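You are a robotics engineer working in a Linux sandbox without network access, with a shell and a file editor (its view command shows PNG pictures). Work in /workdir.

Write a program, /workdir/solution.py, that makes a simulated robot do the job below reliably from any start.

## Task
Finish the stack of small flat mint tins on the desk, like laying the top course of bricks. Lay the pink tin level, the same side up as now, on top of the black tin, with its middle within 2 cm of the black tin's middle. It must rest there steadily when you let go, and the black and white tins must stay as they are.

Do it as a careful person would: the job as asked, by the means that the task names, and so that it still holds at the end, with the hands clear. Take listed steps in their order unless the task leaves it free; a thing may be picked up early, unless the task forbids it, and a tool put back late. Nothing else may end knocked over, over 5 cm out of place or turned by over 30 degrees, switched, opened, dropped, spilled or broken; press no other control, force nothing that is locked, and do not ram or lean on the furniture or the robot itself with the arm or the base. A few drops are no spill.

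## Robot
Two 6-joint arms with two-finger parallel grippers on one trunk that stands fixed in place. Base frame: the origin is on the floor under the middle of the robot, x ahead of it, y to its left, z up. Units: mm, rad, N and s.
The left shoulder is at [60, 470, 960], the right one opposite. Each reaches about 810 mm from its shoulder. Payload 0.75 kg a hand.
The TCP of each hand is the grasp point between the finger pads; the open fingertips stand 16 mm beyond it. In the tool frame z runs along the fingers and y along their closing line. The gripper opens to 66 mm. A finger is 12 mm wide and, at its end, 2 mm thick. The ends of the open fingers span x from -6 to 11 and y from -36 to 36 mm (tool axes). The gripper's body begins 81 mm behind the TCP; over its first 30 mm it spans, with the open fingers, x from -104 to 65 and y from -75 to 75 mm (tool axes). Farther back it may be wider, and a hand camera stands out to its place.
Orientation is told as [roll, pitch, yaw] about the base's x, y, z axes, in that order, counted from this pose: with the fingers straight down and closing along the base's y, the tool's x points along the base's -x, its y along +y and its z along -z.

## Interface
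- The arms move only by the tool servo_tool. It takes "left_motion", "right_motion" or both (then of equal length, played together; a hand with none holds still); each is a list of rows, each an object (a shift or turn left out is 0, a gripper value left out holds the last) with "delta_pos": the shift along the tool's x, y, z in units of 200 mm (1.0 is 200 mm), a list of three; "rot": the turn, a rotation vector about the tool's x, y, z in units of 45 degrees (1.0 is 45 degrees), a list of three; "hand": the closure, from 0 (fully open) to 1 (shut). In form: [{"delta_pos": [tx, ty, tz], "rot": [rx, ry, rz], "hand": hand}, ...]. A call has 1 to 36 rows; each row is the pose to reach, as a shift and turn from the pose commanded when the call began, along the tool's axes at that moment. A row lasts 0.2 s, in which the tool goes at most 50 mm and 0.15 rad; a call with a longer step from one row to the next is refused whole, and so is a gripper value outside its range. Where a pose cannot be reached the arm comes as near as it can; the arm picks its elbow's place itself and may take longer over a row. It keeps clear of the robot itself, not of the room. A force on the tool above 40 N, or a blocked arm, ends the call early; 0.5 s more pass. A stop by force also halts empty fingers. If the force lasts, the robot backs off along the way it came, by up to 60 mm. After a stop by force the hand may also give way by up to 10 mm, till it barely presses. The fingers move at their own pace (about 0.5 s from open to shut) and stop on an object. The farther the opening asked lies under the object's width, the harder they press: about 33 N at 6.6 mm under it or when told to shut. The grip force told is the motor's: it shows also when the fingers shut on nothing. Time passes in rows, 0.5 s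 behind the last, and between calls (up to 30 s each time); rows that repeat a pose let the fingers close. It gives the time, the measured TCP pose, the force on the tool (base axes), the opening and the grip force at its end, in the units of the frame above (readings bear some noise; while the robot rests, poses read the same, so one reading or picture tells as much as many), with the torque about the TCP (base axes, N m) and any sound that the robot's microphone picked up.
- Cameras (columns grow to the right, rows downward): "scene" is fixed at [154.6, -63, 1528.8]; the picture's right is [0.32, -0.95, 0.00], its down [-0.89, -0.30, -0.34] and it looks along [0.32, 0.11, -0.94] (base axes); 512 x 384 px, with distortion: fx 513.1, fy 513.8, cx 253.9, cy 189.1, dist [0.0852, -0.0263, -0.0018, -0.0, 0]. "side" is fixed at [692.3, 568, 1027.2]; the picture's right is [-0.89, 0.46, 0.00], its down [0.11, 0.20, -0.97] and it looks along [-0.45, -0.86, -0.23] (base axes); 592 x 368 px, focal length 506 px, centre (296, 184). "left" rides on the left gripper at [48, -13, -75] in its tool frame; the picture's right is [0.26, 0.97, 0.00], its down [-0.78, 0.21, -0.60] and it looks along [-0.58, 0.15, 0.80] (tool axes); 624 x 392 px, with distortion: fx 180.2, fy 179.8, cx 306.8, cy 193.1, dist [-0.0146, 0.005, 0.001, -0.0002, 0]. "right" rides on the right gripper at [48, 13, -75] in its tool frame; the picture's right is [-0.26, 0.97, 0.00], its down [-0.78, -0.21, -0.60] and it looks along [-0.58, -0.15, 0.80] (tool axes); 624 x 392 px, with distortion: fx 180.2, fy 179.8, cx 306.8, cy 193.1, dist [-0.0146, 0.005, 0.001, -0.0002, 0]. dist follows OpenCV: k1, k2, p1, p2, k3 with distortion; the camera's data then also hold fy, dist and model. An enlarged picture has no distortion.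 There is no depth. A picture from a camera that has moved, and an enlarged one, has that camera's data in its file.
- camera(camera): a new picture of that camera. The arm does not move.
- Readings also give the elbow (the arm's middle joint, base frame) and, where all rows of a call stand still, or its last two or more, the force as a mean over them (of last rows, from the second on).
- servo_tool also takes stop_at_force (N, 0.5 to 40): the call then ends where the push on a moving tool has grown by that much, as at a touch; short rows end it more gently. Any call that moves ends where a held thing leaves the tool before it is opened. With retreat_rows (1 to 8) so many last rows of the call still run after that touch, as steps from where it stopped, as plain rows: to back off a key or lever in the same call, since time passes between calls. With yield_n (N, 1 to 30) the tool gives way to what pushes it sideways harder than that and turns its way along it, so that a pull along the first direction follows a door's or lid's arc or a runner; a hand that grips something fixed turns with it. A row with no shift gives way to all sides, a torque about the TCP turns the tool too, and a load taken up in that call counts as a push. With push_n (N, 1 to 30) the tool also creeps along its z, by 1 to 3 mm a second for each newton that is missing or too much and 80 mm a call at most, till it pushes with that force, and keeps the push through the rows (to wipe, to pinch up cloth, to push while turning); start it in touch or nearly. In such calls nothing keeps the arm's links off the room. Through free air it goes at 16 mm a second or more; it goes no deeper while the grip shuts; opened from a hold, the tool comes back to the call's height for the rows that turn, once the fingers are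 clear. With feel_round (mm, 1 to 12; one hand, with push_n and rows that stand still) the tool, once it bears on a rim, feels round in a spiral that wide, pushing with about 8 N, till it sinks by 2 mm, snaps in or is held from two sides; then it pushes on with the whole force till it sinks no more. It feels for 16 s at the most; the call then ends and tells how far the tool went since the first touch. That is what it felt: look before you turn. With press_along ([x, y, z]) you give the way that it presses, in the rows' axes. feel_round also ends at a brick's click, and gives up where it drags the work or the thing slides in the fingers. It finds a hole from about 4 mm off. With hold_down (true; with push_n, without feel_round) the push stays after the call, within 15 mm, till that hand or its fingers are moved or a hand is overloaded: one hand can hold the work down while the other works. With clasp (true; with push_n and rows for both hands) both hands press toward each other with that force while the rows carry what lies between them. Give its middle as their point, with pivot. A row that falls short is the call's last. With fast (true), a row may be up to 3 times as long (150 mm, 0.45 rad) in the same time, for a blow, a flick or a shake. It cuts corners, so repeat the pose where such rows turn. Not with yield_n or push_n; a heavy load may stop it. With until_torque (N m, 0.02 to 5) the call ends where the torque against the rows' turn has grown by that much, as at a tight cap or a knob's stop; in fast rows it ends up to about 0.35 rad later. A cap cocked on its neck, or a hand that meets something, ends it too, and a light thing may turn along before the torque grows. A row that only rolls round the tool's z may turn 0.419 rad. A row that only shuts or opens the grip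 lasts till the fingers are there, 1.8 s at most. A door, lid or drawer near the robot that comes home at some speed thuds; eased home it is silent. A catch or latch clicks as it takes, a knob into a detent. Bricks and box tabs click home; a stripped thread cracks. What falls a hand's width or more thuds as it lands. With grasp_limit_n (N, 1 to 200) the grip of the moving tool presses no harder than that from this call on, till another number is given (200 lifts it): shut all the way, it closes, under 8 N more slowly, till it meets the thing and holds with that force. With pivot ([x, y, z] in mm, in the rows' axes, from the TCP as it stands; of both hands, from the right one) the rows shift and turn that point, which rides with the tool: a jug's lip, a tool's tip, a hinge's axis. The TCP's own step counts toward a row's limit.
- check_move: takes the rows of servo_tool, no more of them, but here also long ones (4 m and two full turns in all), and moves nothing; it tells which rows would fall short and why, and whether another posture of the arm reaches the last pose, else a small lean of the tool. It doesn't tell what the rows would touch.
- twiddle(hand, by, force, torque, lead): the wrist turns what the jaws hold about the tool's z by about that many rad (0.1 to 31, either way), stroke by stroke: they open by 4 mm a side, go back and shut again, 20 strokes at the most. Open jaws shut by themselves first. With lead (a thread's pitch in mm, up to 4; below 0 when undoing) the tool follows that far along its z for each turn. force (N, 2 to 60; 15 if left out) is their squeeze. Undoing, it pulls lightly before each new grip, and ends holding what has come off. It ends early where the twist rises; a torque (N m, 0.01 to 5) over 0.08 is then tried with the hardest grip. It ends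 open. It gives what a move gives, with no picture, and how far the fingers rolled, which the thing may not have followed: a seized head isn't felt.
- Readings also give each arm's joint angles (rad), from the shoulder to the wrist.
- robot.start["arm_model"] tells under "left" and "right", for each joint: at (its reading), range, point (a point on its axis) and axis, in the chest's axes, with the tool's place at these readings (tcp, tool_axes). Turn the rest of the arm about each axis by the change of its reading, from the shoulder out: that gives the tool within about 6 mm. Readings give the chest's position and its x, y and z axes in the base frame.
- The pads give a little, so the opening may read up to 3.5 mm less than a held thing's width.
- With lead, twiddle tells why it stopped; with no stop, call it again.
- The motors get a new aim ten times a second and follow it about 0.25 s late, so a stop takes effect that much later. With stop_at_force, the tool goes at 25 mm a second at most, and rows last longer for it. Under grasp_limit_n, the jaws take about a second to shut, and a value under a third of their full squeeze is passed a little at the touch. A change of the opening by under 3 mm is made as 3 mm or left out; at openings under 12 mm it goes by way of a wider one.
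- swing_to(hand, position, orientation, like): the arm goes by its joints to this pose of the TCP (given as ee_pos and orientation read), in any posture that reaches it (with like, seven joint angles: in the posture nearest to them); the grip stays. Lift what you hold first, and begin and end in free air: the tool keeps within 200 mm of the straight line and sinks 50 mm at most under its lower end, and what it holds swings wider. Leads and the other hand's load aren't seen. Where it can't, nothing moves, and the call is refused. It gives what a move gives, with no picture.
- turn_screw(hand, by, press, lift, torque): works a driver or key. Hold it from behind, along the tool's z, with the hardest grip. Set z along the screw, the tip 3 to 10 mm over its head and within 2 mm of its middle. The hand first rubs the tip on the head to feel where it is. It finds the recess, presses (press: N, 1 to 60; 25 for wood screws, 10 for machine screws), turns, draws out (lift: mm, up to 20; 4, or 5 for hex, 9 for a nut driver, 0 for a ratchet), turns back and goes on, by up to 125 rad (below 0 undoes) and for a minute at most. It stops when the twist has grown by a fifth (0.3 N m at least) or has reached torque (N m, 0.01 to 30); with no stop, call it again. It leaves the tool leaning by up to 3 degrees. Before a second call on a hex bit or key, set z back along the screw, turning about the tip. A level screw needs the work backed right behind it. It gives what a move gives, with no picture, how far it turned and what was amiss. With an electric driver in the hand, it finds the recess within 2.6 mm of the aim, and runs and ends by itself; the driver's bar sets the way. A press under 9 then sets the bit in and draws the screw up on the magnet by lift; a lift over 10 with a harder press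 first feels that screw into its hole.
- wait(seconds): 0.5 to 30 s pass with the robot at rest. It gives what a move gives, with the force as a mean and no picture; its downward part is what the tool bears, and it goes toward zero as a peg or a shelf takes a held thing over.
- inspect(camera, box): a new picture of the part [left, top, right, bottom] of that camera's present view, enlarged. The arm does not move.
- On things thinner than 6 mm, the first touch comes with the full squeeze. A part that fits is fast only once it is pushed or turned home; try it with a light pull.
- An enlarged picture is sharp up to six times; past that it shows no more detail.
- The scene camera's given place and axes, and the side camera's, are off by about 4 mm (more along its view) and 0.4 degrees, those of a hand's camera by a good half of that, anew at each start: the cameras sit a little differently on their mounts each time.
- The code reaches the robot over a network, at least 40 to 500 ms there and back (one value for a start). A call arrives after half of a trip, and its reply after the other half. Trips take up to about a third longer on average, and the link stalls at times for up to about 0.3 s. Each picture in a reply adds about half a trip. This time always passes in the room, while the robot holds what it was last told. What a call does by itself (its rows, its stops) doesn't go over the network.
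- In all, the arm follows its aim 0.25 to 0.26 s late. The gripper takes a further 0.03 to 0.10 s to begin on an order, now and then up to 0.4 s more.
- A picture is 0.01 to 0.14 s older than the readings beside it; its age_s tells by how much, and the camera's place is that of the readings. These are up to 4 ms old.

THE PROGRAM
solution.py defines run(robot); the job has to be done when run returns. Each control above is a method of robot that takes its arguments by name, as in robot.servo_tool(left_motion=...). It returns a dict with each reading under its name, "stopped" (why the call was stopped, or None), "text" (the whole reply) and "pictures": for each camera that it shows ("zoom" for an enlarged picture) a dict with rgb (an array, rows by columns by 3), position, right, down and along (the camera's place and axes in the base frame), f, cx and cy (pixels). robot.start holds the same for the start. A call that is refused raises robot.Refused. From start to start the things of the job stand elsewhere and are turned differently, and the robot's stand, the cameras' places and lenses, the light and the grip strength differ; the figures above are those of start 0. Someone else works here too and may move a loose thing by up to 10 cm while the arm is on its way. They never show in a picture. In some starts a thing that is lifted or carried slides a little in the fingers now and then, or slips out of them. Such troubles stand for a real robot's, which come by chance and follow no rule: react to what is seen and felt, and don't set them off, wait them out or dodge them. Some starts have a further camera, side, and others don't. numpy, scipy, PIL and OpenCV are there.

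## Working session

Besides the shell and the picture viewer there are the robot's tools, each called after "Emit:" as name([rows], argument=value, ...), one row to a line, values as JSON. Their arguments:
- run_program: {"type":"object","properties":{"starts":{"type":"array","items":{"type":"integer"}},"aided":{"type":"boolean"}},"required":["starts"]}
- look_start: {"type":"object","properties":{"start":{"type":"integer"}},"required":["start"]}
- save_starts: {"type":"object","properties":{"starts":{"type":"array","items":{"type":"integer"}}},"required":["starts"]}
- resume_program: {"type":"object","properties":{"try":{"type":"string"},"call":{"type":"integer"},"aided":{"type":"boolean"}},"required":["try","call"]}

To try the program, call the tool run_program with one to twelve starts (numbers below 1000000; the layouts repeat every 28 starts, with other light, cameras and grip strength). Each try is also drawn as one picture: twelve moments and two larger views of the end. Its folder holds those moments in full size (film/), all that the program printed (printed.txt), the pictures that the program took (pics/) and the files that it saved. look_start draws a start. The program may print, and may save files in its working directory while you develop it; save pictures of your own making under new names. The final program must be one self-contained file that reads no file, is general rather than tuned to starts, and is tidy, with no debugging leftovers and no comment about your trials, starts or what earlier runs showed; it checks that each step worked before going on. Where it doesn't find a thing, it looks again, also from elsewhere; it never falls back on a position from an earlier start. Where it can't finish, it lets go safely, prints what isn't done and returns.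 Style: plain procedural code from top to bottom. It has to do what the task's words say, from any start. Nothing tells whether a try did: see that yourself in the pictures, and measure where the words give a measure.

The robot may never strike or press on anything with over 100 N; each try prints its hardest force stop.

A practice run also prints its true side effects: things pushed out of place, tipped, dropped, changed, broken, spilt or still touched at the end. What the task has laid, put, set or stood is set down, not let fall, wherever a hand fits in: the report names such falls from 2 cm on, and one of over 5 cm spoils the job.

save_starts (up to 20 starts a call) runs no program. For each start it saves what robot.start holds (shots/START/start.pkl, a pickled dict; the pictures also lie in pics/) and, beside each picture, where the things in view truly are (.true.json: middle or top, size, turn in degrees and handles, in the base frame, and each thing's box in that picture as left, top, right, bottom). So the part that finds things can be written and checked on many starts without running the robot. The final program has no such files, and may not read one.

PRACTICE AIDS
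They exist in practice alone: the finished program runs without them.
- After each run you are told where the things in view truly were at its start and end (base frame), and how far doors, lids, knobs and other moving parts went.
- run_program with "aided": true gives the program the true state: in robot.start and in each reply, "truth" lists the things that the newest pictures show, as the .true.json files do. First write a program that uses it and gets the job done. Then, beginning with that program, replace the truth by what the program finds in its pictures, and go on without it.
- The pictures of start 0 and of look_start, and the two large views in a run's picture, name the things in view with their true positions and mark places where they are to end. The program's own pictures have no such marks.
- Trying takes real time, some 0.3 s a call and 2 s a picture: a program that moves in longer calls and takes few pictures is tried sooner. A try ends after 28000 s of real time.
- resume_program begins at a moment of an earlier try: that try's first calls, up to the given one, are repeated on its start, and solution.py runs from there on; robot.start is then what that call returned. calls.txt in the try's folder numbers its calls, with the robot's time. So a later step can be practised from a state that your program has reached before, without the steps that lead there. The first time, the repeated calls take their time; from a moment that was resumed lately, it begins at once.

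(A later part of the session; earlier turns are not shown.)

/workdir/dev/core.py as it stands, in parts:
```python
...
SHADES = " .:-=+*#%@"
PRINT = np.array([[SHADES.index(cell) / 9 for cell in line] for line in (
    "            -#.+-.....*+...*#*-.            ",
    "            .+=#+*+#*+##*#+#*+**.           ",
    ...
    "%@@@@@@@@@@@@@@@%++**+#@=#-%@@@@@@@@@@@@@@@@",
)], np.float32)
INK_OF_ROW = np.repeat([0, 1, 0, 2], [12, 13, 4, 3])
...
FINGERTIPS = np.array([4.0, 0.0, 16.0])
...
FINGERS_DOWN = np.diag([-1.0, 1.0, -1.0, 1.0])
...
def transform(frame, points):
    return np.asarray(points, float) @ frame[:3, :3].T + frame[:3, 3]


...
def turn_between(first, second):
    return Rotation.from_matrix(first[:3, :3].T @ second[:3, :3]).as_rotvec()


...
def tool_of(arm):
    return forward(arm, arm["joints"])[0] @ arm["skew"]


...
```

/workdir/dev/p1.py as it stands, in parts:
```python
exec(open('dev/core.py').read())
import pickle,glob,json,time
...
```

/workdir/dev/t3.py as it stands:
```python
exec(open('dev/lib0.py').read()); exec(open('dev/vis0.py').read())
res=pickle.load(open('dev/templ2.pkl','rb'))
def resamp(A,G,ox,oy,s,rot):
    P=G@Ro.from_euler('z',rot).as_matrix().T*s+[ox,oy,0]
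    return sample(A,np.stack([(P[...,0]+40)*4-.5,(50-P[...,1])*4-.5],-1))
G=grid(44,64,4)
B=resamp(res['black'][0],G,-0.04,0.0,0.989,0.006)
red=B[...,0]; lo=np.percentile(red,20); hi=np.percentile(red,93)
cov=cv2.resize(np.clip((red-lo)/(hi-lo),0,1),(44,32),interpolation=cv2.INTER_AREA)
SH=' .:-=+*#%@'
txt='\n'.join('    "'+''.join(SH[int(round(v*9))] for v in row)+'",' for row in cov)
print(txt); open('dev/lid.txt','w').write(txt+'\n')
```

```bash
cd /workdir && cat dev/lib0.py dev/e2.py summ.py; ls runs/004_start2 runs/004_start2/film; head -c 1500 runs/004_start2/calls.txt
```

```text
import pickle, time
import numpy as np, cv2
from scipy.spatial.transform import Rotation as Ro
np.set_printoptions(precision=2,suppress=True,linewidth=200)
DOWN=np.diag([-1.,1,-1])
LOG=[]
S={}
def note(r,tag):
    S['last']=r if 'left_ee_pos' in r else S['last']
    r['state']={k:v for k,v in S['last'].items() if k[:4] in ('left','righ')}; LOG.append((tag,r)); return r
def pose(h):
    r=S['last']; return np.array(r[h+'_ee_pos']), Ro.from_euler('xyz',r[h+'_orientation']).as_matrix()@DOWN
def rows_to(dp,rv,step=30,rstep=0.12,hand=None,hold=1):
    n=int(max(1,np.ceil(np.linalg.norm(dp)/step),np.ceil(np.linalg.norm(rv)/rstep)))
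    rows=[{'delta_pos':list(dp*k/n/200),'rot':list(rv*k/n/(np.pi/4))} for k in list(range(1,n+1))+[n]*hold]
    if hand is not None:
        for r in rows: r['hand']=hand
    return rows
def move(robot,h,p,R=None,tag='move',step=30,hand=None,hold=1,**kw):
    p0,R0=pose(h)
    R=R0 if R is None else R
    rows=rows_to(R0.T@(np.array(p)-p0),Ro.from_matrix(R0.T@R).as_rotvec(),step,hand=hand,hold=hold)
    pc,Rc=S.get('cmd'+h,(p0,DOWN))
    S['cmd'+h]=(pc+Rc@R0.T@(np.array(p)-p0),Rc@R0.T@R)
    r=note(robot.servo_tool(**{h+'_motion':rows},**kw),tag)
    r['cmd']=S['cmd'+h]; r['h']=h
    p1,R1=pose(h)
    print(len(LOG),tag,h,'t',r['clock'],'at',p1,'err',p1-p,np.degrees(Ro.from_matrix(R1@R.T).as_rotvec()),'F',r[h+'_force'],'gap',r[h+'_finger_gap'],r[h+'_grasp_force'],'q',r[h+'_joint angles'],r['stopped'],list(r.get('pictures',{})))
    return r
def rel(robot,h,d,tag='rel',step=30,hand=None,hold=1,**kw):
    return move(robot,h,pose(h)[0]+np.array(d,float),None,tag,step,hand,hold,**kw)
def grip_R(h,tilt):
    s=1 if h=='left' else -1
    return Ro.from_euler('x',-s*tilt,degrees=True).as_matrix()@Ro.from_euler('z',s*90,degrees=True).as_matrix()@DOWN
def proj(c,P):
    d=np.array(P,float)-c['position']; z=d@c['along']
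    return np.array([c['cx']+c['f']*(d@c['right'])/z, c['cy']+c['f']*(d@c['down'])/z])
def zoom(robot,cam,P,half,tag):
    c=robot.start['pictures'][cam]; u,v=proj(c,P); H,W=c['rgb'].shape[:2]
    box=[int(max(0,u-half)),int(max(0,v-half*0.75)),int(min(W,u+half)),int(min(H,v+half*.75))]
    return note(robot.inspect(camera=cam,box=box),tag)
def save():
    pickle.dump(LOG,open('log.pkl','wb'))
def run(robot):
    note(robot.start,'start')
    def tins(r): return [np.array(t['centre']) for t in r['truth'] if t['name']=='mint tin']
    try:
        move(robot,'right',[300,-380,1000]); move(robot,'left',[300,400,1000])
        r=note(robot.camera(camera='scene'),'scene')
        pink,black=tins(r)[:2]
        zoom(robot,'scene',pink,48,'scene pink'); zoom(robot,'scene',black,48,'scene black')
        for h,c,name,tilt in (('left',pink,'pink',28),('right',black,'black',20)):
            R=grip_R(h,tilt)
            move(robot,h,c+[0,0,150],R)
            move(robot,h,c+[0,0,100],R)
            note(robot.camera(camera=h),'full '+h)
            note(robot.inspect(camera=h,box=[150,50,462,246]),h+' '+name)
            move(robot,h,c+[0,0,65],R)
            note(robot.inspect(camera=h,box=[150,50,462,246]),h+' '+name)
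            move(robot,h,c+[0,0,40],R)
            note(robot.inspect(camera=h,box=[150,50,462,246]),h+' '+name)
            note(robot.camera(camera=h),'full '+h)
            for d in [[0,0,12]]*6+[[0,0,-12]]*4+[[-8,0,0]]*3+[[8,0,0]]*3:
                rel(robot,h,d,str(d))
            rel(robot,h,[0,0,100])
            move(robot,h,[300,400 if h=='left' else -380,1000],DOWN)
    finally:
        save()
import pickle,json,glob,os,sys
import numpy as np
from scipy.spatial.transform import Rotation as Ro
np.set_printoptions(precision=2,suppress=True,linewidth=200)
for s in sorted(int(x) for x in os.listdir('shots')):
    if len(sys.argv)>1 and s<int(sys.argv[1]): continue
    d=pickle.load(open(f'shots/{s}/start.pkl','rb'))
    th={}
    for f in glob.glob(f'shots/{s}/pics/*.true.json'):
        for t in json.load(open(f))['things']:
            th[(t['name'],tuple(t['centre']))]=t
    R=Ro.from_euler('xyz',d['right_orientation']).as_matrix()@np.diag([-1,1,-1])
    p=d['pictures']['right']
    print(s,len(d['pictures']),[(t['centre'],t['yaw']) for t in th.values() if 'tin' in t['name']][:2],R.T@(p['position']-d['right_ee_pos']),R.T@p['along'],p['f'],p['cx'],[int(x) for x in d['left_ee_pos']+d['right_ee_pos']])
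runs/004_start2:
calls.txt
film
film.png
log.pkl
pics
printed.txt
solution.py

runs/004_start2/film:
00_0s.png
01_5s.png
02_5s.png
03_16s.png
04_22s.png
05_28s.png
06_34s.png
07_40s.png
08_45s.png
09_57s.png
10_62s.png
11_62s.png
1 2.6 s servo_tool
2 5.4 s servo_tool
3 5.4 s camera
4 5.5 s inspect
5 5.6 s inspect
6 9.2 s servo_tool
7 10.4 s servo_tool
8 10.5 s camera
9 10.6 s inspect
10 11.8 s servo_tool
11 11.9 s inspect
12 12.9 s servo_tool
13 12.9 s inspect
14 13.1 s camera
15 14.1 s servo_tool
16 15.0 s servo_tool
17 16.0 s servo_tool
18 17.0 s servo_tool
19 18.0 s servo_tool
20 18.9 s servo_tool
21 19.9 s servo_tool
22 20.9 s servo_tool
23 21.9 s servo_tool
24 22.8 s servo_tool
25 23.8 s servo_tool
26 24.8 s servo_tool
27 25.8 s servo_tool
28 26.7 s servo_tool
29 27.7 s servo_tool
30 28.7 s servo_tool
31 30.2 s servo_tool
32 33.8 s servo_tool
33 37.4 s servo_tool
34 38.6 s servo_tool
35 38.6 s camera
36 38.7 s inspect
37 40.0 s servo_tool
38 40.0 s inspect
39 41.0 s servo_tool
40 41.1 s inspect
41 41.2 s camera
42 42.2 s servo_tool
43 43.2 s servo_tool
44 44.2 s servo_tool
45 45.1 s servo_tool
46 46.1 s servo_tool
47 47.1 s servo_tool
48 48.1 s servo_tool
49 49.0 s servo_tool
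50 50.0 s servo_tool
51 51.0 s servo_tool
52 52.0 s servo_tool
53 52.9 s servo_tool
54 53.9 s servo_tool
55 54.9 s servo_tool
56 55.9 s servo_tool
57 56.8 s servo_tool
58 58.4 s servo_tool
59 62.0 s servo_tool
```

```bash
cd /workdir && sed -n 445,485p dev/core.py; cat > dev/paste.py <<'E'
import re
s=open('dev/core.py').read()
a=s.index('for line in (\n')+len('for line in (\n'); b=s.index(')], np.float32)')
open('dev/core.py','w').write(s[:a]+open('dev/lid.txt').read()+s[b:])
E
sed -i 's/0.989,0.006/1.002,0.006/' dev/t3.py && python dev/t3.py >/dev/null && python dev/paste.py && python dev/p1.py
```

```text
def follow(robot, arm, path):
    """Go through joint angles, taking up each joint's slack where it changes direction."""
    aims, joints, lead = [], arm["joints"], arm["lead"]
    for following in path:
        change = following - joints
        lead = np.where(np.abs(change) > 0.0004, SLACK * np.sign(change), lead)
        if not aims:
            aims.append(joints + lead)
        aims.append(following + lead)
        joints = following
    arrived = command(robot, arm, aims + aims[-1:])
    arm["lead"] = lead
    return arrived


def move(robot, arm, goal, step=18.0):
    """Move the tool along a straight line, so many mm a row. False if it was stopped."""
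    goal = goal @ inv(arm["skew"])
    for _ in range(6):
        tool = forward(arm, arm["joints"])[0]
        count = 1 + int(max(norm(shift_between(tool, goal)) / step, norm(turn_between(tool, goal)) / 0.075))
        path = [arm["joints"]]
        for waypoint in blend(tool, goal, count)[:34]:
            path.append(inverse(arm, waypoint, path[-1]))
        if not follow(robot, arm, path[1:]):
            return False
        if count <= 34:
            return True
    return False


def settle(robot, arm, goal, step=10.0, tolerance=2.0):
    """Move, and correct until the readings agree. False if the tool is not there."""
    for _ in range(4):
        if not move(robot, arm, goal, step):
            return False
        if norm(shift_between(tool_of(arm), goal)) < tolerance:
            return True
    return norm(shift_between(tool_of(arm), goal)) < tolerance + 3

pink [ -0.04  -0.01  -0.79 100.52  -0.64  -0.25   0.38   0.99   0.12] [0.04 0.03 0.23 0.14 0.33 0.33 0.05 0.   0.05] 0.9801493978361864
black [ 0.09  0.02  0.5  99.67 -1.11  0.07  0.24  0.99  0.07] [0.03 0.04 0.32 0.19 0.9  0.34 0.07 0.   0.02] 0.9774724592368245
start13 [-4.62  9.02  3.25] 3.0 0.991 [-2.76  8.12  2.09] 0.6 0.999 0.43 0.33 0.52 0.15 0.79 0.19
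start18 [-2.34 -1.07 -0.01] 0.7 0.992 [-3.56 -1.82  0.74] 0.3 0.999 0.41 0.84 0.98 0.21 0.46 0.25
start2 [ -0.41   6.54 -13.61] 3.5 0.993 [ -0.8    5.73 -11.97] 2.0 0.999 0.16 0.58 0.35 0.22 0.28 0.42
start3 [-0.05  0.31 -2.35] 4.4 0.992 [-0.65 -0.12 -0.79] 0.9 0.999 0.19 0.43 0.83 0.18 0.09 0.11
start4 [-1.61  5.88 -3.44] 0.5 0.994 [-0.41  5.33 -3.75] 0.4 0.999 0.16 0.37 0.52 0.18 0.65 0.77
start5 [-2.7   1.99 -2.49] 2.5 0.993 [-3.33  1.58 -1.23] 1.5 0.999 0.09 0.31 0.44 0.05 0.16 0.28
start7 [2.56 7.09 5.55] 2.5 0.994 [4.02 6.71 2.42] 2.2 0.999 0.13 0.38 0.34 0.16 0.15 0.45
start9 [4.59 5.23 0.33] 0.9 0.992 [ 3.78  4.45 -0.27] 0.6 0.999 0.14 0.14 0.31 0.18 0.82 0.32
```

```bash
cd /workdir && cat > dev/wrap.py <<'E'


# ---- dev wrapper
import pickle as _pk, traceback as _tb, time as _time
np.set_printoptions(precision=1, suppress=True, linewidth=220)
_T = []; _L = []; _S = {'depth': 0, 'n': 0, 'clock': 0}
def _fmt(v):
    if isinstance(v, np.ndarray) and v.shape == (4, 4):
        R = v[:3, :3]
        if R[2, 2] < 0: R = R @ FINGERS_DOWN[:3, :3]
        return f"<{v[:3,3]} {np.degrees(Rotation.from_matrix(R).as_euler('xyz'))}>"
    if isinstance(v, dict): return v.get('name', '{}')
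    if isinstance(v, (tuple, list)): return '(' + ', '.join(_fmt(x) for x in v) + ')'
    if isinstance(v, _Spy): return ''
    if isinstance(v, float): return f'{v:.2f}'
    return str(v)[:80]
def _log(*a): _T.append('  ' * _S['depth'] + ' '.join(str(x) for x in a))
def _trace(name):
    f = globals()[name]
    def g(*a, **k):
        _log(name, *[_fmt(x) for x in a]); i = len(_T); _S['depth'] += 1; t = _time.process_time()
        try: r = f(*a, **k)
        finally: _S['depth'] -= 1
        extra = f' [{_time.process_time()-t:.1f}s]' if name.startswith('plan') else ''
        if name == 'sight' and r is not None: extra = f" skew {np.degrees(turn_between(np.eye(4), a[1]['skew']))} tips {transform(inv(r) @ tool_of(a[1]), FINGERTIPS)}"
        if name == 'check_hold' and r is not None: extra = f" tips {transform(r, FINGERTIPS)} tin {_fmt(tool_of(a[1]) @ inv(r))}"
        if len(_T) == i: _T[-1] += ' -> ' + _fmt(r) + extra
        else: _log('=' + name, _fmt(r) + extra)
        return r
    globals()[name] = g
class _Spy:
    def __init__(s, r): s.r = r; s.start = r.start; s.Refused = r.Refused; _L.append(('start', {}, r.start))
    def __getattr__(s, name):
        def call(**k):
            _S['n'] += 1
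            try: r = getattr(s.r, name)(**k)
            except s.r.Refused as e:
                _log('#REFUSED', name, e); raise
            _L.append((name, k, r))
            if 'left_ee_pos' in r:
                for h in ('left', 'right'):
                    if h + '_motion' in k or k.get('hand') == h:
                        _log(f"#{_S['n']} t{r['clock']} {h[0]} rows {len(k.get(h+'_motion', []))} at {r[h+'_ee_pos']} {np.degrees(r[h+'_orientation'])} F {r[h+'_force']} gap {r[h+'_finger_gap']}/{r[h+'_grasp_force']}", r['stopped'] or '', [l for l in r['text'].splitlines() if 'sound' in l.lower()] or '')
            else:
                tr = [(t['centre'], t['yaw']) for t in r.get('truth', []) if t['name'] == 'mint tin']
                _log(f"#{_S['n']} {name} {k}", tr[:2] or '')
            return r
        return call
for _n in '''survey locate plan_direct plan_relay plan_slide plan_route plan_push approach pick check_hold carry let_go put_down transfer slide sight look touch_down settle move park set_fingers fit_camera_mount fit_lid inspect_stack scout rescue'''.split():
    if _n in globals(): _trace(_n)
_run = run
def run(robot):
    try: _run(_Spy(robot))
    except Exception:
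        _log(_tb.format_exc()); print(_tb.format_exc()[-600:])
    finally:
        open('trace.txt', 'w').write('\n'.join(_T) + '\n')
        _pk.dump(_L, open('log.pkl', 'wb'))
E
cat > mk.sh <<'E'
cat dev/core.py dev/wrap.py $1 > solution.py && python -c "import solution"
E
sh mk.sh
```

```text
(no output)
```

Emit:
run_program(starts=[0], aided=true)

```text
start 0: the program ran to its end; ended at 85 s after 50 calls; force stops 0; side effects: none; picture: runs/005_start0/film.png
truly, at the start (base frame, mm): mint tin middle [454.0, 42.0, 732.0], turned 180.0 degrees; mint tin middle [480.0, -90.0, 746.0], turned 180.0 degrees; mint tin middle [480.0, -90.0, 732.0], turned 180.0 degrees; portable speaker volume dial middle [640.0, -19.0, 796.0], turned to 0.0 degrees (shut 0.0, open 180.0); computer mouse middle [680.0, 250.0, 746.0], turned -160.0 degrees; mouse mat middle [690.0, 220.0, 726.0], turned -176.0 degrees; portable speaker middle [680.0, -15.0, 754.0], turned -175.0 degrees; portable speaker power button middle [740.0, -10.0, 786.0], slid to -0.0 (shut 0.0, open 2.0)
truly, at the end (base frame, mm): mint tin middle [479.0, -92.0, 760.0], turned -180.0 degrees; mint tin middle [480.0, -90.0, 746.0], turned -180.0 degrees; bottle cap middle [490.0, 650.0, 876.0], turned 180.0 degrees; hair clip jaw middle [401.0, 610.0, 732.0], turned to -0.0 degrees (shut 0.0, open 30.0); hair clip middle [400.0, 610.0, 728.0], turned -150.0 degrees; drinking bottle middle [490.0, 650.0, 806.0], turned 180.0 degrees; takeaway cup middle [410.0, 770.0, 805.0], turned 180.0 degrees
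truly, parts that move: portable speaker volume dial turns from 0 (shut) to 180 (open) degrees: 0 at the start, 0 to 0 on the way, 0 at the end; portable speaker power button slides from 0 (shut) to 2 (open) mm: -0 at the start, -0 to -0 on the way, -0 at the end; hair clip jaw turns from 0 (shut) to 30 (open) degrees: -0 at the start, -0 to -0 on the way, -0 at the end
Done: the pink tin lies on the black tin.
```

```bash
cd /workdir && cut -c1-230 runs/005_start0/trace.txt
```

```text
survey  (left, right) None
  park  left
    move  left <[ 300.  400. 1000.] [0. 0. 0.]>
      #1 t3.8 l rows 16 at [298.2, 400.1, 1006.1] [-1.3 -1.3  0. ] F [12.1, -4.9, 0.8] gap 66.0/0.1  
    =move True
  =park None
  park  right
    move  right <[ 300. -400. 1000.] [0. 0. 0.]>
      #2 t7.9 r rows 17 at [298.2, -400.2, 1007.0] [ 1.4 -1.3 -0.1] F [11.8, 4.6, 2.5] gap 66.0/0.1  
    =move True
  =park None
  #3 camera {'camera': 'scene'} [([454.0, 42.0, 732.0], 180.0), ([480.0, -90.0, 746.0], 180.0)]
  locate  scene {} pink
    #4 inspect {'camera': 'scene', 'box': [207, 135, 296, 211]} [([454.0, 42.0, 732.0], 180.0), ([480.0, -90.0, 746.0], 180.0)]
    fit_lid {} pink <[450.  38. 751.] [  0.   0. 180.]> False -> (<[455.1  39.2 740.9] [   0.     0.  -179.9]>, 0.99)
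  =locate <[455.1  39.2 740.9] [   0.     0.  -179.9]>
  locate  scene {} black
    #5 inspect {'camera': 'scene', 'box': [291, 141, 380, 218]} [([454.0, 42.0, 732.0], 180.0), ([480.0, -90.0, 746.0], 180.0)]
    fit_lid {} black <[482. -94. 751.] [  0.   0. 180.]> False -> (<[480.  -93.2 758.2] [   0.     0.  -179.9]>, 1.00)
  =locate <[480.  -93.2 758.2] [   0.     0.  -179.9]>
=survey (<[453.8  38.7 744.2] [   0.     0.  -179.9]>, <[480.  -93.2 758.2] [   0.     0.  -179.9]>, {})
plan_direct (left, right) <[453.8  38.7 744.2] [   0.     0.  -179.9]> <[480.  -93.2 772.2] [   0.     0.  -179.9]> {} -> (right, <[ 0.  11.5  3.9] [ 0. 30. 90.]>) [0.0s]
transfer  right <[ 0.  11.5  3.9] [ 0. 30. 90.]> <[453.8  38.7 744.2] [   0.     0.  -179.9]> <[480.  -93.2 772.2] [   0.     0.  -179.9]> {} <[480.  -93.2 758.2] [   0.     0.  -179.9]>
  plan_route <[453.8  38.7 785.2] [   0.     0.  -179.9]> <[479.9  -9.2 785.2] [   0.     0.  -179.9]> <[ 0.  11.5  3.9] [ 0. 30. 90.]> {} -> (<[479.9  -9.2 785.2] [   0.     0.  -179.9]>) [0.0s]
  pick  right <[453.8  38.7 744.2] [   0.     0.  -179.9]> <[ 0.  11.5  3.9] [ 0. 30. 90.]>
    approach  right <[453.8  38.7 744.2] [   0.     0.  -179.9]> <[ 0.  11.5  3.9] [ 0. 30. 90.]>
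      move  right <[453.8  27.3 888.1] [ -0.   30.  -89.9]>
        #6 t16.4 r rows 29 at [452.4, 24.0, 872.6] [ -1.3  28.4 -90.4] F [-20.5, -20.0, -1.8] gap 66.0/0.0  
      =move True
      move  right <[453.8  27.3 823.1] [ -0.   30.  -89.9]> 12.00
        #7 t18.4 r rows 7 at [455.5, 28.2, 824.2] [  0.2  30.1 -89.9] F [5.1, 4.6, 6.5] gap 66.0/0.0  
      =move True
      sight  right pink <[453.8  38.7 744.2] [   0.     0.  -179.9]> 26
        look  right pink <[453.8  38.7 744.2] [   0.     0.  -179.9]>
          #8 inspect {'camera': 'right', 'box': [199, 90, 419, 242]} [([454.0, 42.0, 732.0], 180.0), ([480.0, -90.0, 746.0], 180.0)]
          fit_camera_mount {} 66.00 -> <[ 48.1  12.9 -74.1] [-36.8  -0.  104.7]>
          fit_lid {} pink <[-26.5  -0.4  77.8] [-30.2  -0.3  89.9]> True -> (<[-26.7  -1.3  78.6] [-27.5  -0.7  90.3]>, 0.99)
        =look <[454.8  45.1 743.4] [  -2.8   -0.6 -180. ]>
      =sight <[455.6  41.1 742.7] [   0.     0.  -179.9]> skew [-0.4 -2.8 -0.4] tips [-0.4  1.7 69.7]
      move  right <[455.6  29.7 781.5] [  0.   30.  -89.9]> 12.00
        #9 t20.5 r rows 6 at [455.1, 29.9, 780.0] [ -0.5  32.8 -90.2] F [3.4, 4.0, 5.2] gap 66.0/0.1  
      =move True
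      sight  right pink <[455.6  41.1 742.7] [   0.     0.  -179.9]> 9
        look  right pink <[455.6  41.1 742.7] [   0.     0.  -179.9]>
          #10 inspect {'camera': 'right', 'box': [228, 58, 394, 251]} [([504.0, 21.0, 732.0], 176.0), ([480.0, -90.0, 746.0], 180.0)]
          fit_lid {} pink <[-9.2  0.6 37.8] [-30.1  -0.1  90.2]> True -> (<[-11.5 -14.2  49.7] [-25.2  10.1  77.8]>, 0.00)
        =look None
      =sight None
    =approach None
  =pick None
=transfer False
survey  (left, right) <[480.  -93.2 758.2] [   0.     0.  -179.9]>
  park  left -> None
  park  right
    move  right <[455.   30.2 880. ] [  0.2  30.  -89.7]> 12.00
      #11 t23.7 r rows 11 at [454.3, 28.3, 877.3] [ -0.9  32.8 -90.5] F [-3.3, -2.3, -8.9] gap 66.0/0.1  
    =move True
    move  right <[ 300. -400. 1000.] [0. 0. 0.]>
      #12 t30.2 r rows 29 at [299.0, -401.3, 1004.2] [ 1.1  1.5 -0.5] F [12.4, 4.7, 1.9] gap 66.0/0.0  
    =move True
  =park None
  #13 camera {'camera': 'scene'} [([504.0, 21.0, 732.0], 176.0), ([480.0, -90.0, 746.0], 180.0)]
  locate  scene {} pink
    #14 inspect {'camera': 'scene', 'box': [229, 113, 317, 186]} [([504.0, 21.0, 732.0], 176.0), ([480.0, -90.0, 746.0], 180.0)]
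    fit_lid {} pink <[498.  18. 751.] [  0.   0. 174.]> False -> (<[505.   18.6 741.2] [  0.    0.  176.4]>, 0.99)
  =locate <[505.   18.6 741.2] [  0.    0.  176.4]>
  locate  scene {} black
    #15 inspect {'camera': 'scene', 'box': [291, 141, 380, 218]} [([504.0, 21.0, 732.0], 176.0), ([480.0, -90.0, 746.0], 180.0)]
    fit_lid {} black <[482. -94. 751.] [  0.   0. 180.]> False -> (<[480.  -93.2 758.2] [   0.     0.  -179.9]>, 1.00)
  =locate <[480.  -93.2 758.2] [   0.     0.  -179.9]>
=survey (<[503.7  18.3 744.2] [  0.    0.  176.4]>, <[480.  -93.2 758.2] [   0.     0.  -179.9]>, {})
plan_direct (left, right) <[503.7  18.3 744.2] [  0.    0.  176.4]> <[480.  -93.2 772.2] [   0.     0.  -179.9]> {} -> (right, <[ 0.  12.5  2.8] [ 0. 35. 90.]>) [0.0s]
transfer  right <[ 0.  12.5  2.8] [ 0. 35. 90.]> <[503.7  18.3 744.2] [  0.    0.  176.4]> <[480.  -93.2 772.2] [   0.     0.  -179.9]> {} <[480.  -93.2 758.2] [   0.     0.  -179.9]>
  plan_route <[503.7  18.3 785.2] [  0.    0.  176.4]> <[479.9  -9.2 785.2] [   0.     0.  -179.9]> <[ 0.  12.5  2.8] [ 0. 35. 90.]> {} -> (<[479.9  -9.2 785.2] [   0.     0.  -179.9]>) [0.0s]
  pick  right <[503.7  18.3 744.2] [  0.    0.  176.4]> <[ 0.  12.5  2.8] [ 0. 35. 90.]>
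    approach  right <[503.7  18.3 744.2] [  0.    0.  176.4]> <[ 0.  12.5  2.8] [ 0. 35. 90.]>
      move  right <[502.9   5.8 887. ] [  0.   35.  -93.6]>
        #16 t38.8 r rows 29 at [500.3, 4.4, 868.5] [ -2.   36.2 -94.4] F [-20.5, -17.5, 1.1] gap 66.0/0.0  
      =move True
      move  right <[502.9   5.8 822. ] [  0.   35.  -93.6]> 12.00
        #17 t40.6 r rows 6 at [503.0, 6.5, 823.2] [ -0.7  37.7 -94.5] F [7.0, 4.9, 3.9] gap 66.0/0.1  
      =move True
      sight  right pink <[503.7  18.3 744.2] [  0.    0.  176.4]> 26
        look  right pink <[503.7  18.3 744.2] [  0.    0.  176.4]>
          #18 inspect {'camera': 'right', 'box': [255, 98, 380, 240]} [([504.0, 21.0, 732.0], 176.0), ([480.0, -90.0, 746.0], 180.0)]
          fit_lid {} pink <[-34.3   3.   72.8] [-35.   -0.3  89.6]> True -> (<[-35.7   2.2  73.4] [-35.6  -0.9  89.8]>, 0.99)
        =look <[506.9  19.3 742.9] [  0.6  -0.6 176.6]>
      =sight <[507.9  20.1 743.1] [  0.    0.  176.4]> skew [-1.  -2.1 -0.6] tips [ 3.   1.2 69.8]
      move  right <[507.1   7.6 780.9] [  0.   35.  -93.6]> 12.00
        #19 t42.8 r rows 6 at [505.0, 8.9, 780.9] [ -1.5  37.2 -94.2] F [-19.2, -14.9, 5.1] gap 66.0/0.2  
      =move True
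      sight  right pink <[507.9  20.1 743.1] [  0.    0.  176.4]> 9
        look  right pink <[507.9  20.1 743.1] [  0.    0.  176.4]>
          #20 inspect {'camera': 'right', 'box': [235, 67, 400, 257]} [([504.0, 21.0, 732.0], 176.0), ([480.0, -90.0, 746.0], 180.0)]
          fit_lid {} pink <[-12.2   0.2  37. ] [-35.    0.1  90.1]> True -> (<[-12.2   0.4  38.1] [-35.7   0.3  90.1]>, 0.99)
        =look <[506.1  20.9 742.2] [  0.7   0.2 176.2]>
      =sight <[506.   21.3 742.4] [  0.    0.  176.4]> skew [-0.8 -1.4 -0.7] tips [ 0.3 -0.2 27.4]
    =approach <[506.   21.3 742.4] [  0.    0.  176.4]>
    move  right <[505.2   8.9 764.2] [  0.   35.  -93.6]> 5.00
      #21 t44.9 r rows 6 at [506.3, 7.2, 763.4] [ -1.3  36.6 -94.3] F [-19.8, -16.3, 6.1] gap 66.0/0.0  
    =move True
    sight  right pink <[506.   21.3 742.4] [  0.    0.  176.4]> 7
      look  right pink <[506.   21.3 742.4] [  0.    0.  176.4]>
        #22 inspect {'camera': 'right', 'box': [217, 45, 404, 263]} [([504.0, 21.0, 732.0], 176.0), ([480.0, -90.0, 746.0], 180.0)]
        fit_lid {} pink <[-0.2 -0.9 25. ] [-35.2   0.1  90.1]> True -> (<[-0.3 -1.2 25.1] [-34.7  -0.6  90.4]>, 0.98)
      =look <[505.7  21.3 742.3] [ -0.5  -0.8 176.6]>
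    =sight <[506.   21.1 742.2] [  0.    0.  176.4]> skew [-1.5 -1.9 -0.9] tips [-1.1  1.7  9.9]
    move  right <[505.2   8.7 745. ] [  0.   35.  -93.6]> 5.00
      #23 t47.0 r rows 6 at [505.5, 8.8, 746.0] [ -1.9  36.7 -94.7] F [-18.9, -17.3, 8.0] gap 66.0/0.0  
    =move True
    sight  right pink <[506.   21.1 742.2] [  0.    0.  176.4]> 7
      look  right pink <[506.   21.1 742.2] [  0.    0.  176.4]>
        #24 inspect {'camera': 'right', 'box': [198, 23, 418, 279]} [([504.0, 21.0, 732.0], 176.0), ([480.0, -90.0, 746.0], 180.0)]
        fit_lid {} pink <[ 7.5 -0.7 10.4] [-34.8  -0.2  90.1]> True -> (<[ 8.1 -0.7  9.7] [-33.6   0.9  89.9]>, 0.96)
      =look <[506.   21.3 743.1] [ -1.2   1.1 176. ]>
    =sight <[505.9  21.2 742.9] [  0.    0.  176.4]> skew [-0.4 -3.1 -0.7] tips [-0.6 -0.1 -7.5]
    set_fingers  right 1.00
      #25 t48.9 r rows 4 at [506.3, 10.7, 745.8] [ -1.8  37.  -94.7] F [-2.7, -3.3, 4.2] gap 49.0/33.1  
      #26 t50.3 r rows 4 at [506.3, 10.7, 745.8] [ -1.8  37.  -94.7] F [-1.9, -2.5, 4.6] gap 49.0/33.1  
    =set_fingers None
  =pick <[505.9  21.2 742.9] [  0.    0.  176.4]>
  carry  right <[ 0.  12.5  2.8] [ 0. 35. 90.]> (<[505.9  21.2 783.9] [  0.    0.  176.4]>, <[482.1  -6.3 783.9] [   0.     0.  -179.9]>)
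    settle  right <[505.1   8.8 786.7] [  0.   35.  -93.6]>
      move  right <[505.1   8.8 786.7] [  0.   35.  -93.6]> 10.00
        #27 t52.4 r rows 7 at [502.9, 8.2, 783.2] [ -1.5  37.7 -94.6] F [21.4, 18.7, -10.1] gap 49.0/33.1  
      =move True
      move  right <[505.1   8.8 786.7] [  0.   35.  -93.6]> 10.00
        #28 t53.6 r rows 3 at [504.9, 7.1, 785.4] [ -1.1  38.1 -94.5] F [13.8, 11.5, -8.2] gap 49.0/32.7  
      =move True
    =settle True
    check_hold  right <[ 0.  12.5  2.8] [ 0. 35. 90.]>
      look  right pink <[505.4  19.8 782.6] [  0.1  -0.2 176.5]>
        #29 inspect {'camera': 'right', 'box': [198, 19, 421, 280]} [([504.0, 19.0, 772.0], 176.0), ([480.0, -90.0, 746.0], 180.0)]
        fit_lid {} pink <[ 8.6 -0.   9.4] [-35.   0.  90.]> True -> (<[ 7.7 -0.2  9.5] [-32.6   2.3  89.6]>, 0.95)
      =look <[505.2  19.1 782.1] [ -2.3   1.9 175.6]>
    =check_hold <[-0.5 11.6  3.8] [-2.5 32.6 89.5]> tips [ 0.1 -0.4 -7.5] tin <[505.2  19.1 782.1] [ -2.3   1.9 175.6]>
    settle  right <[482.6 -17.9 787.7] [ -2.5  32.6 -90.4]>
      move  right <[482.6 -17.9 787.7] [ -2.5  32.6 -90.4]> 10.00
        #30 t55.7 r rows 6 at [483.2, -17.4, 789.7] [ -3.3  35.9 -91.2] F [20.0, 16.2, -9.7] gap 49.0/33.7  
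      =move True
    =settle True
    check_hold  right <[-0.5 11.6  3.8] [-2.5 32.6 89.5]>
      look  right pink <[482.6  -6.  785.7] [  -0.1    0.2 -179.9]>
        #31 inspect {'camera': 'right', 'box': [199, 15, 418, 276]} [([481.0, -6.0, 776.0], -179.0), ([480.0, -90.0, 746.0], 180.0)]
        fit_lid {} pink <[ 7.7 -0.2  9.5] [-32.6   2.3  89.6]> True -> (<[ 7.4 -0.5  9.8] [-31.8   1.9  89.3]>, 0.92)
      =look <[482.3  -6.1 785.3] [  -1.     0.  -179.4]>
    =check_hold <[-0.7 11.4  4.4] [-2.3 31.8 89.2]> tips [-0.2 -0.4 -7.1] tin <[482.3  -6.1 785.3] [  -1.     0.  -179.4]>
  =carry <[-0.7 11.4  4.4] [-2.3 31.8 89.2]>
  sight  right black <[482.2 -90.3 756.9] [   0.     0.  -179.9]> 25
    look  right black <[482.2 -90.3 756.9] [   0.     0.  -179.9]>
      #32 inspect {'camera': 'right', 'box': [254, 192, 418, 360]} [([481.0, -6.0, 776.0], -179.0), ([480.0, -90.0, 746.0], 180.0)]
      fit_lid {} black <[-80.5  -1.2 -13. ] [-32.8   2.1  89.7]> True -> (<[-76.6  -0.4 -15.2] [-32.6   3.3  89. ]>, 0.99)
    =look <[483.1 -90.3 760.8] [  -0.2    1.3 -179.9]>
  =sight <[482.5 -90.4 761.1] [   0.     0.  -179.9]> skew [ 0.7 -3.3  0. ] tips [  0.  -84.7  17.1]
  put_down  right <[-0.7 11.4  4.4] [-2.3 31.8 89.2]> <[482.5 -90.4 775.1] [   0.     0.  -179.9]>
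    carry  right <[-0.7 11.4  4.4] [-2.3 31.8 89.2]> (<[482.5 -90.4 788.1] [   0.     0.  -179.9]>)
      settle  right <[ 483.2 -101.8  792.5] [ -2.3  31.8 -90.7]>
        move  right <[ 483.2 -101.8  792.5] [ -2.3  31.8 -90.7]> 10.00
          #33 t59.2 r rows 11 at [483.4, -100.8, 795.0] [ -1.5  35.4 -90.9] F [18.8, 11.0, -6.5] gap 49.0/33.2  
        =move True
      =settle True
      check_hold  right <[-0.7 11.4  4.4] [-2.3 31.8 89.2]>
        look  right pink <[482.9 -89.  790.6] [  -0.3    0.1 -180. ]>
          #34 inspect {'camera': 'right', 'box': [197, 14, 417, 275]} [([481.0, -89.0, 782.0], -180.0), ([480.0, -90.0, 746.0], 180.0)]
          fit_lid {} pink <[ 7.4 -0.5  9.8] [-31.8   1.9  89.3]> True -> (<[ 7.4 -0.5  9.7] [-31.9   2.3  89. ]>, 0.93)
        =look <[482.9 -89.1 790.7] [ -0.2   0.7 180. ]>
      =check_hold <[-0.8 11.4  4.3] [-3.  31.9 88.8]> tips [-0.2 -0.4 -7.2] tin <[482.9 -89.1 790.7] [ -0.2   0.7 180. ]>
    =carry <[-0.8 11.4  4.3] [-3.  31.9 88.8]>
    settle  right <[ 483.2 -101.8  783.4] [ -3.   31.9 -91.1]> 3.00
      move  right <[ 483.2 -101.8  783.4] [ -3.   31.9 -91.1]> 3.00
        #35 t61.4 r rows 6 at [483.5, -102.3, 783.9] [ -2.1  35.3 -91.2] F [-16.2, -7.8, 3.2] gap 49.0/33.3  
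      =move True
    =settle True
    touch_down  right 16
      #36 t62.6 r rows 3 at [482.8, -102.5, 781.4] [ -2.5  35.2 -91.4] F [-14.5, -7.6, 5.3] gap 49.0/33.7  
      #37 t63.9 r rows 3 at [483.3, -102.5, 779.3] [ -2.4  35.1 -91.4] F [-15.8, -8.1, 4.0] gap 49.0/33.3  
      #38 t65.1 r rows 3 at [482.9, -102.6, 777.9] [ -2.5  35.  -91.3] F [-3.6, -1.9, 5.7] gap 49.0/32.6  
      #39 t66.3 r rows 3 at [482.7, -102.0, 776.8] [ -2.8  35.2 -91.7] F [1.7, 1.3, 5.0] gap 49.0/33.7  
      #40 t67.6 r rows 3 at [481.9, -102.8, 774.4] [ -3.   35.  -91.7] F [-7.6, -3.5, 5.2] gap 49.0/32.8  
      #41 t68.8 r rows 3 at [481.9, -102.9, 774.2] [ -3.1  34.9 -91.9] F [-6.8, -3.0, 7.0] gap 49.0/33.1  
      #42 t70.0 r rows 3 at [481.6, -102.9, 773.4] [ -3.1  35.  -91.8] F [-9.8, -5.1, 8.6] gap 49.0/32.9  
    =touch_down True
    check_hold  right <[-0.8 11.4  4.3] [-3.  31.9 88.8]>
      look  right pink <[481.2 -91.2 769.1] [  0.1  -0.6 180. ]>
        #43 inspect {'camera': 'right', 'box': [198, 13, 418, 275]} [([478.0, -91.0, 760.0], -180.0), ([480.0, -90.0, 746.0], -180.0)]
        fit_lid {} pink <[ 7.4 -0.5  9.7] [-31.9   2.3  89. ]> True -> (<[ 7.3 -0.4  9.4] [-29.6   2.6  89.5]>, 0.93)
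      =look <[481.3 -91.4 769.3] [ -2.1  -0.7 179.4]>
    =check_hold <[-0.8 11.   4.5] [-2.9 29.6 89.4]> tips [-0.1 -0.4 -7.4] tin <[481.3 -91.4 769.3] [ -2.1  -0.7 179.4]>
    let_go  right
      #44 t71.4 r rows 2 at [481.8, -103.1, 773.7] [ -3.   35.  -91.4] F [-4.5, -2.9, 1.2] gap 49.0/32.8  
      set_fingers  right 0.00
        #45 t73.0 r rows 4 at [481.8, -103.1, 773.7] [ -3.   35.  -91.4] F [1.6, 1.8, -0.2] gap 66.0/0.0  
      =set_fingers None
      move  right <[ 481.9 -103.2  803.2] [ -3.6  31.7 -91.2]> 5.00
        #46 t75.5 r rows 9 at [480.3, -104.7, 801.2] [ -3.9  34.5 -92.3] F [12.1, 9.0, -8.6] gap 66.0/0.1  
      =move True
    =let_go None
  =put_down True
=transfer True
survey  (left, right) <[480.  -93.2 758.2] [   0.     0.  -179.9]>
  park  left -> None
  park  right
    move  right <[ 480.  -104.6  880. ] [ -4.5  31.2 -92.1]> 12.00
      #47 t77.9 r rows 9 at [479.9, -105.6, 880.5] [ -3.7  34.5 -92. ] F [-2.7, -0.3, -8.1] gap 66.0/0.0  
    =move True
    move  right <[ 300. -400. 1000.] [0. 0. 0.]>
      #48 t83.7 r rows 25 at [298.3, -398.8, 1004.3] [ 1.6  2.  -0.1] F [11.4, 4.8, 2.9] gap 66.0/0.1  
    =move True
  =park None
  #49 camera {'camera': 'scene'} [([479.0, -92.0, 760.0], -180.0), ([480.0, -90.0, 746.0], -180.0)]
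  locate  scene {} pink
    #50 inspect {'camera': 'scene', 'box': [293, 139, 381, 216]} [([479.0, -92.0, 760.0], -180.0), ([480.0, -90.0, 746.0], -180.0)]
    fit_lid {} pink <[486. -96. 751.] [  0.   0. 180.]> False -> (<[480.  -94.6 769.7] [   0.     0.  -179.6]>, 0.99)
  =locate <[480.  -94.6 769.7] [   0.     0.  -179.6]>
=survey (<[479.  -94.5 772.2] [   0.     0.  -179.6]>, <[480.  -93.2 758.2] [   0.     0.  -179.9]>, {})
```

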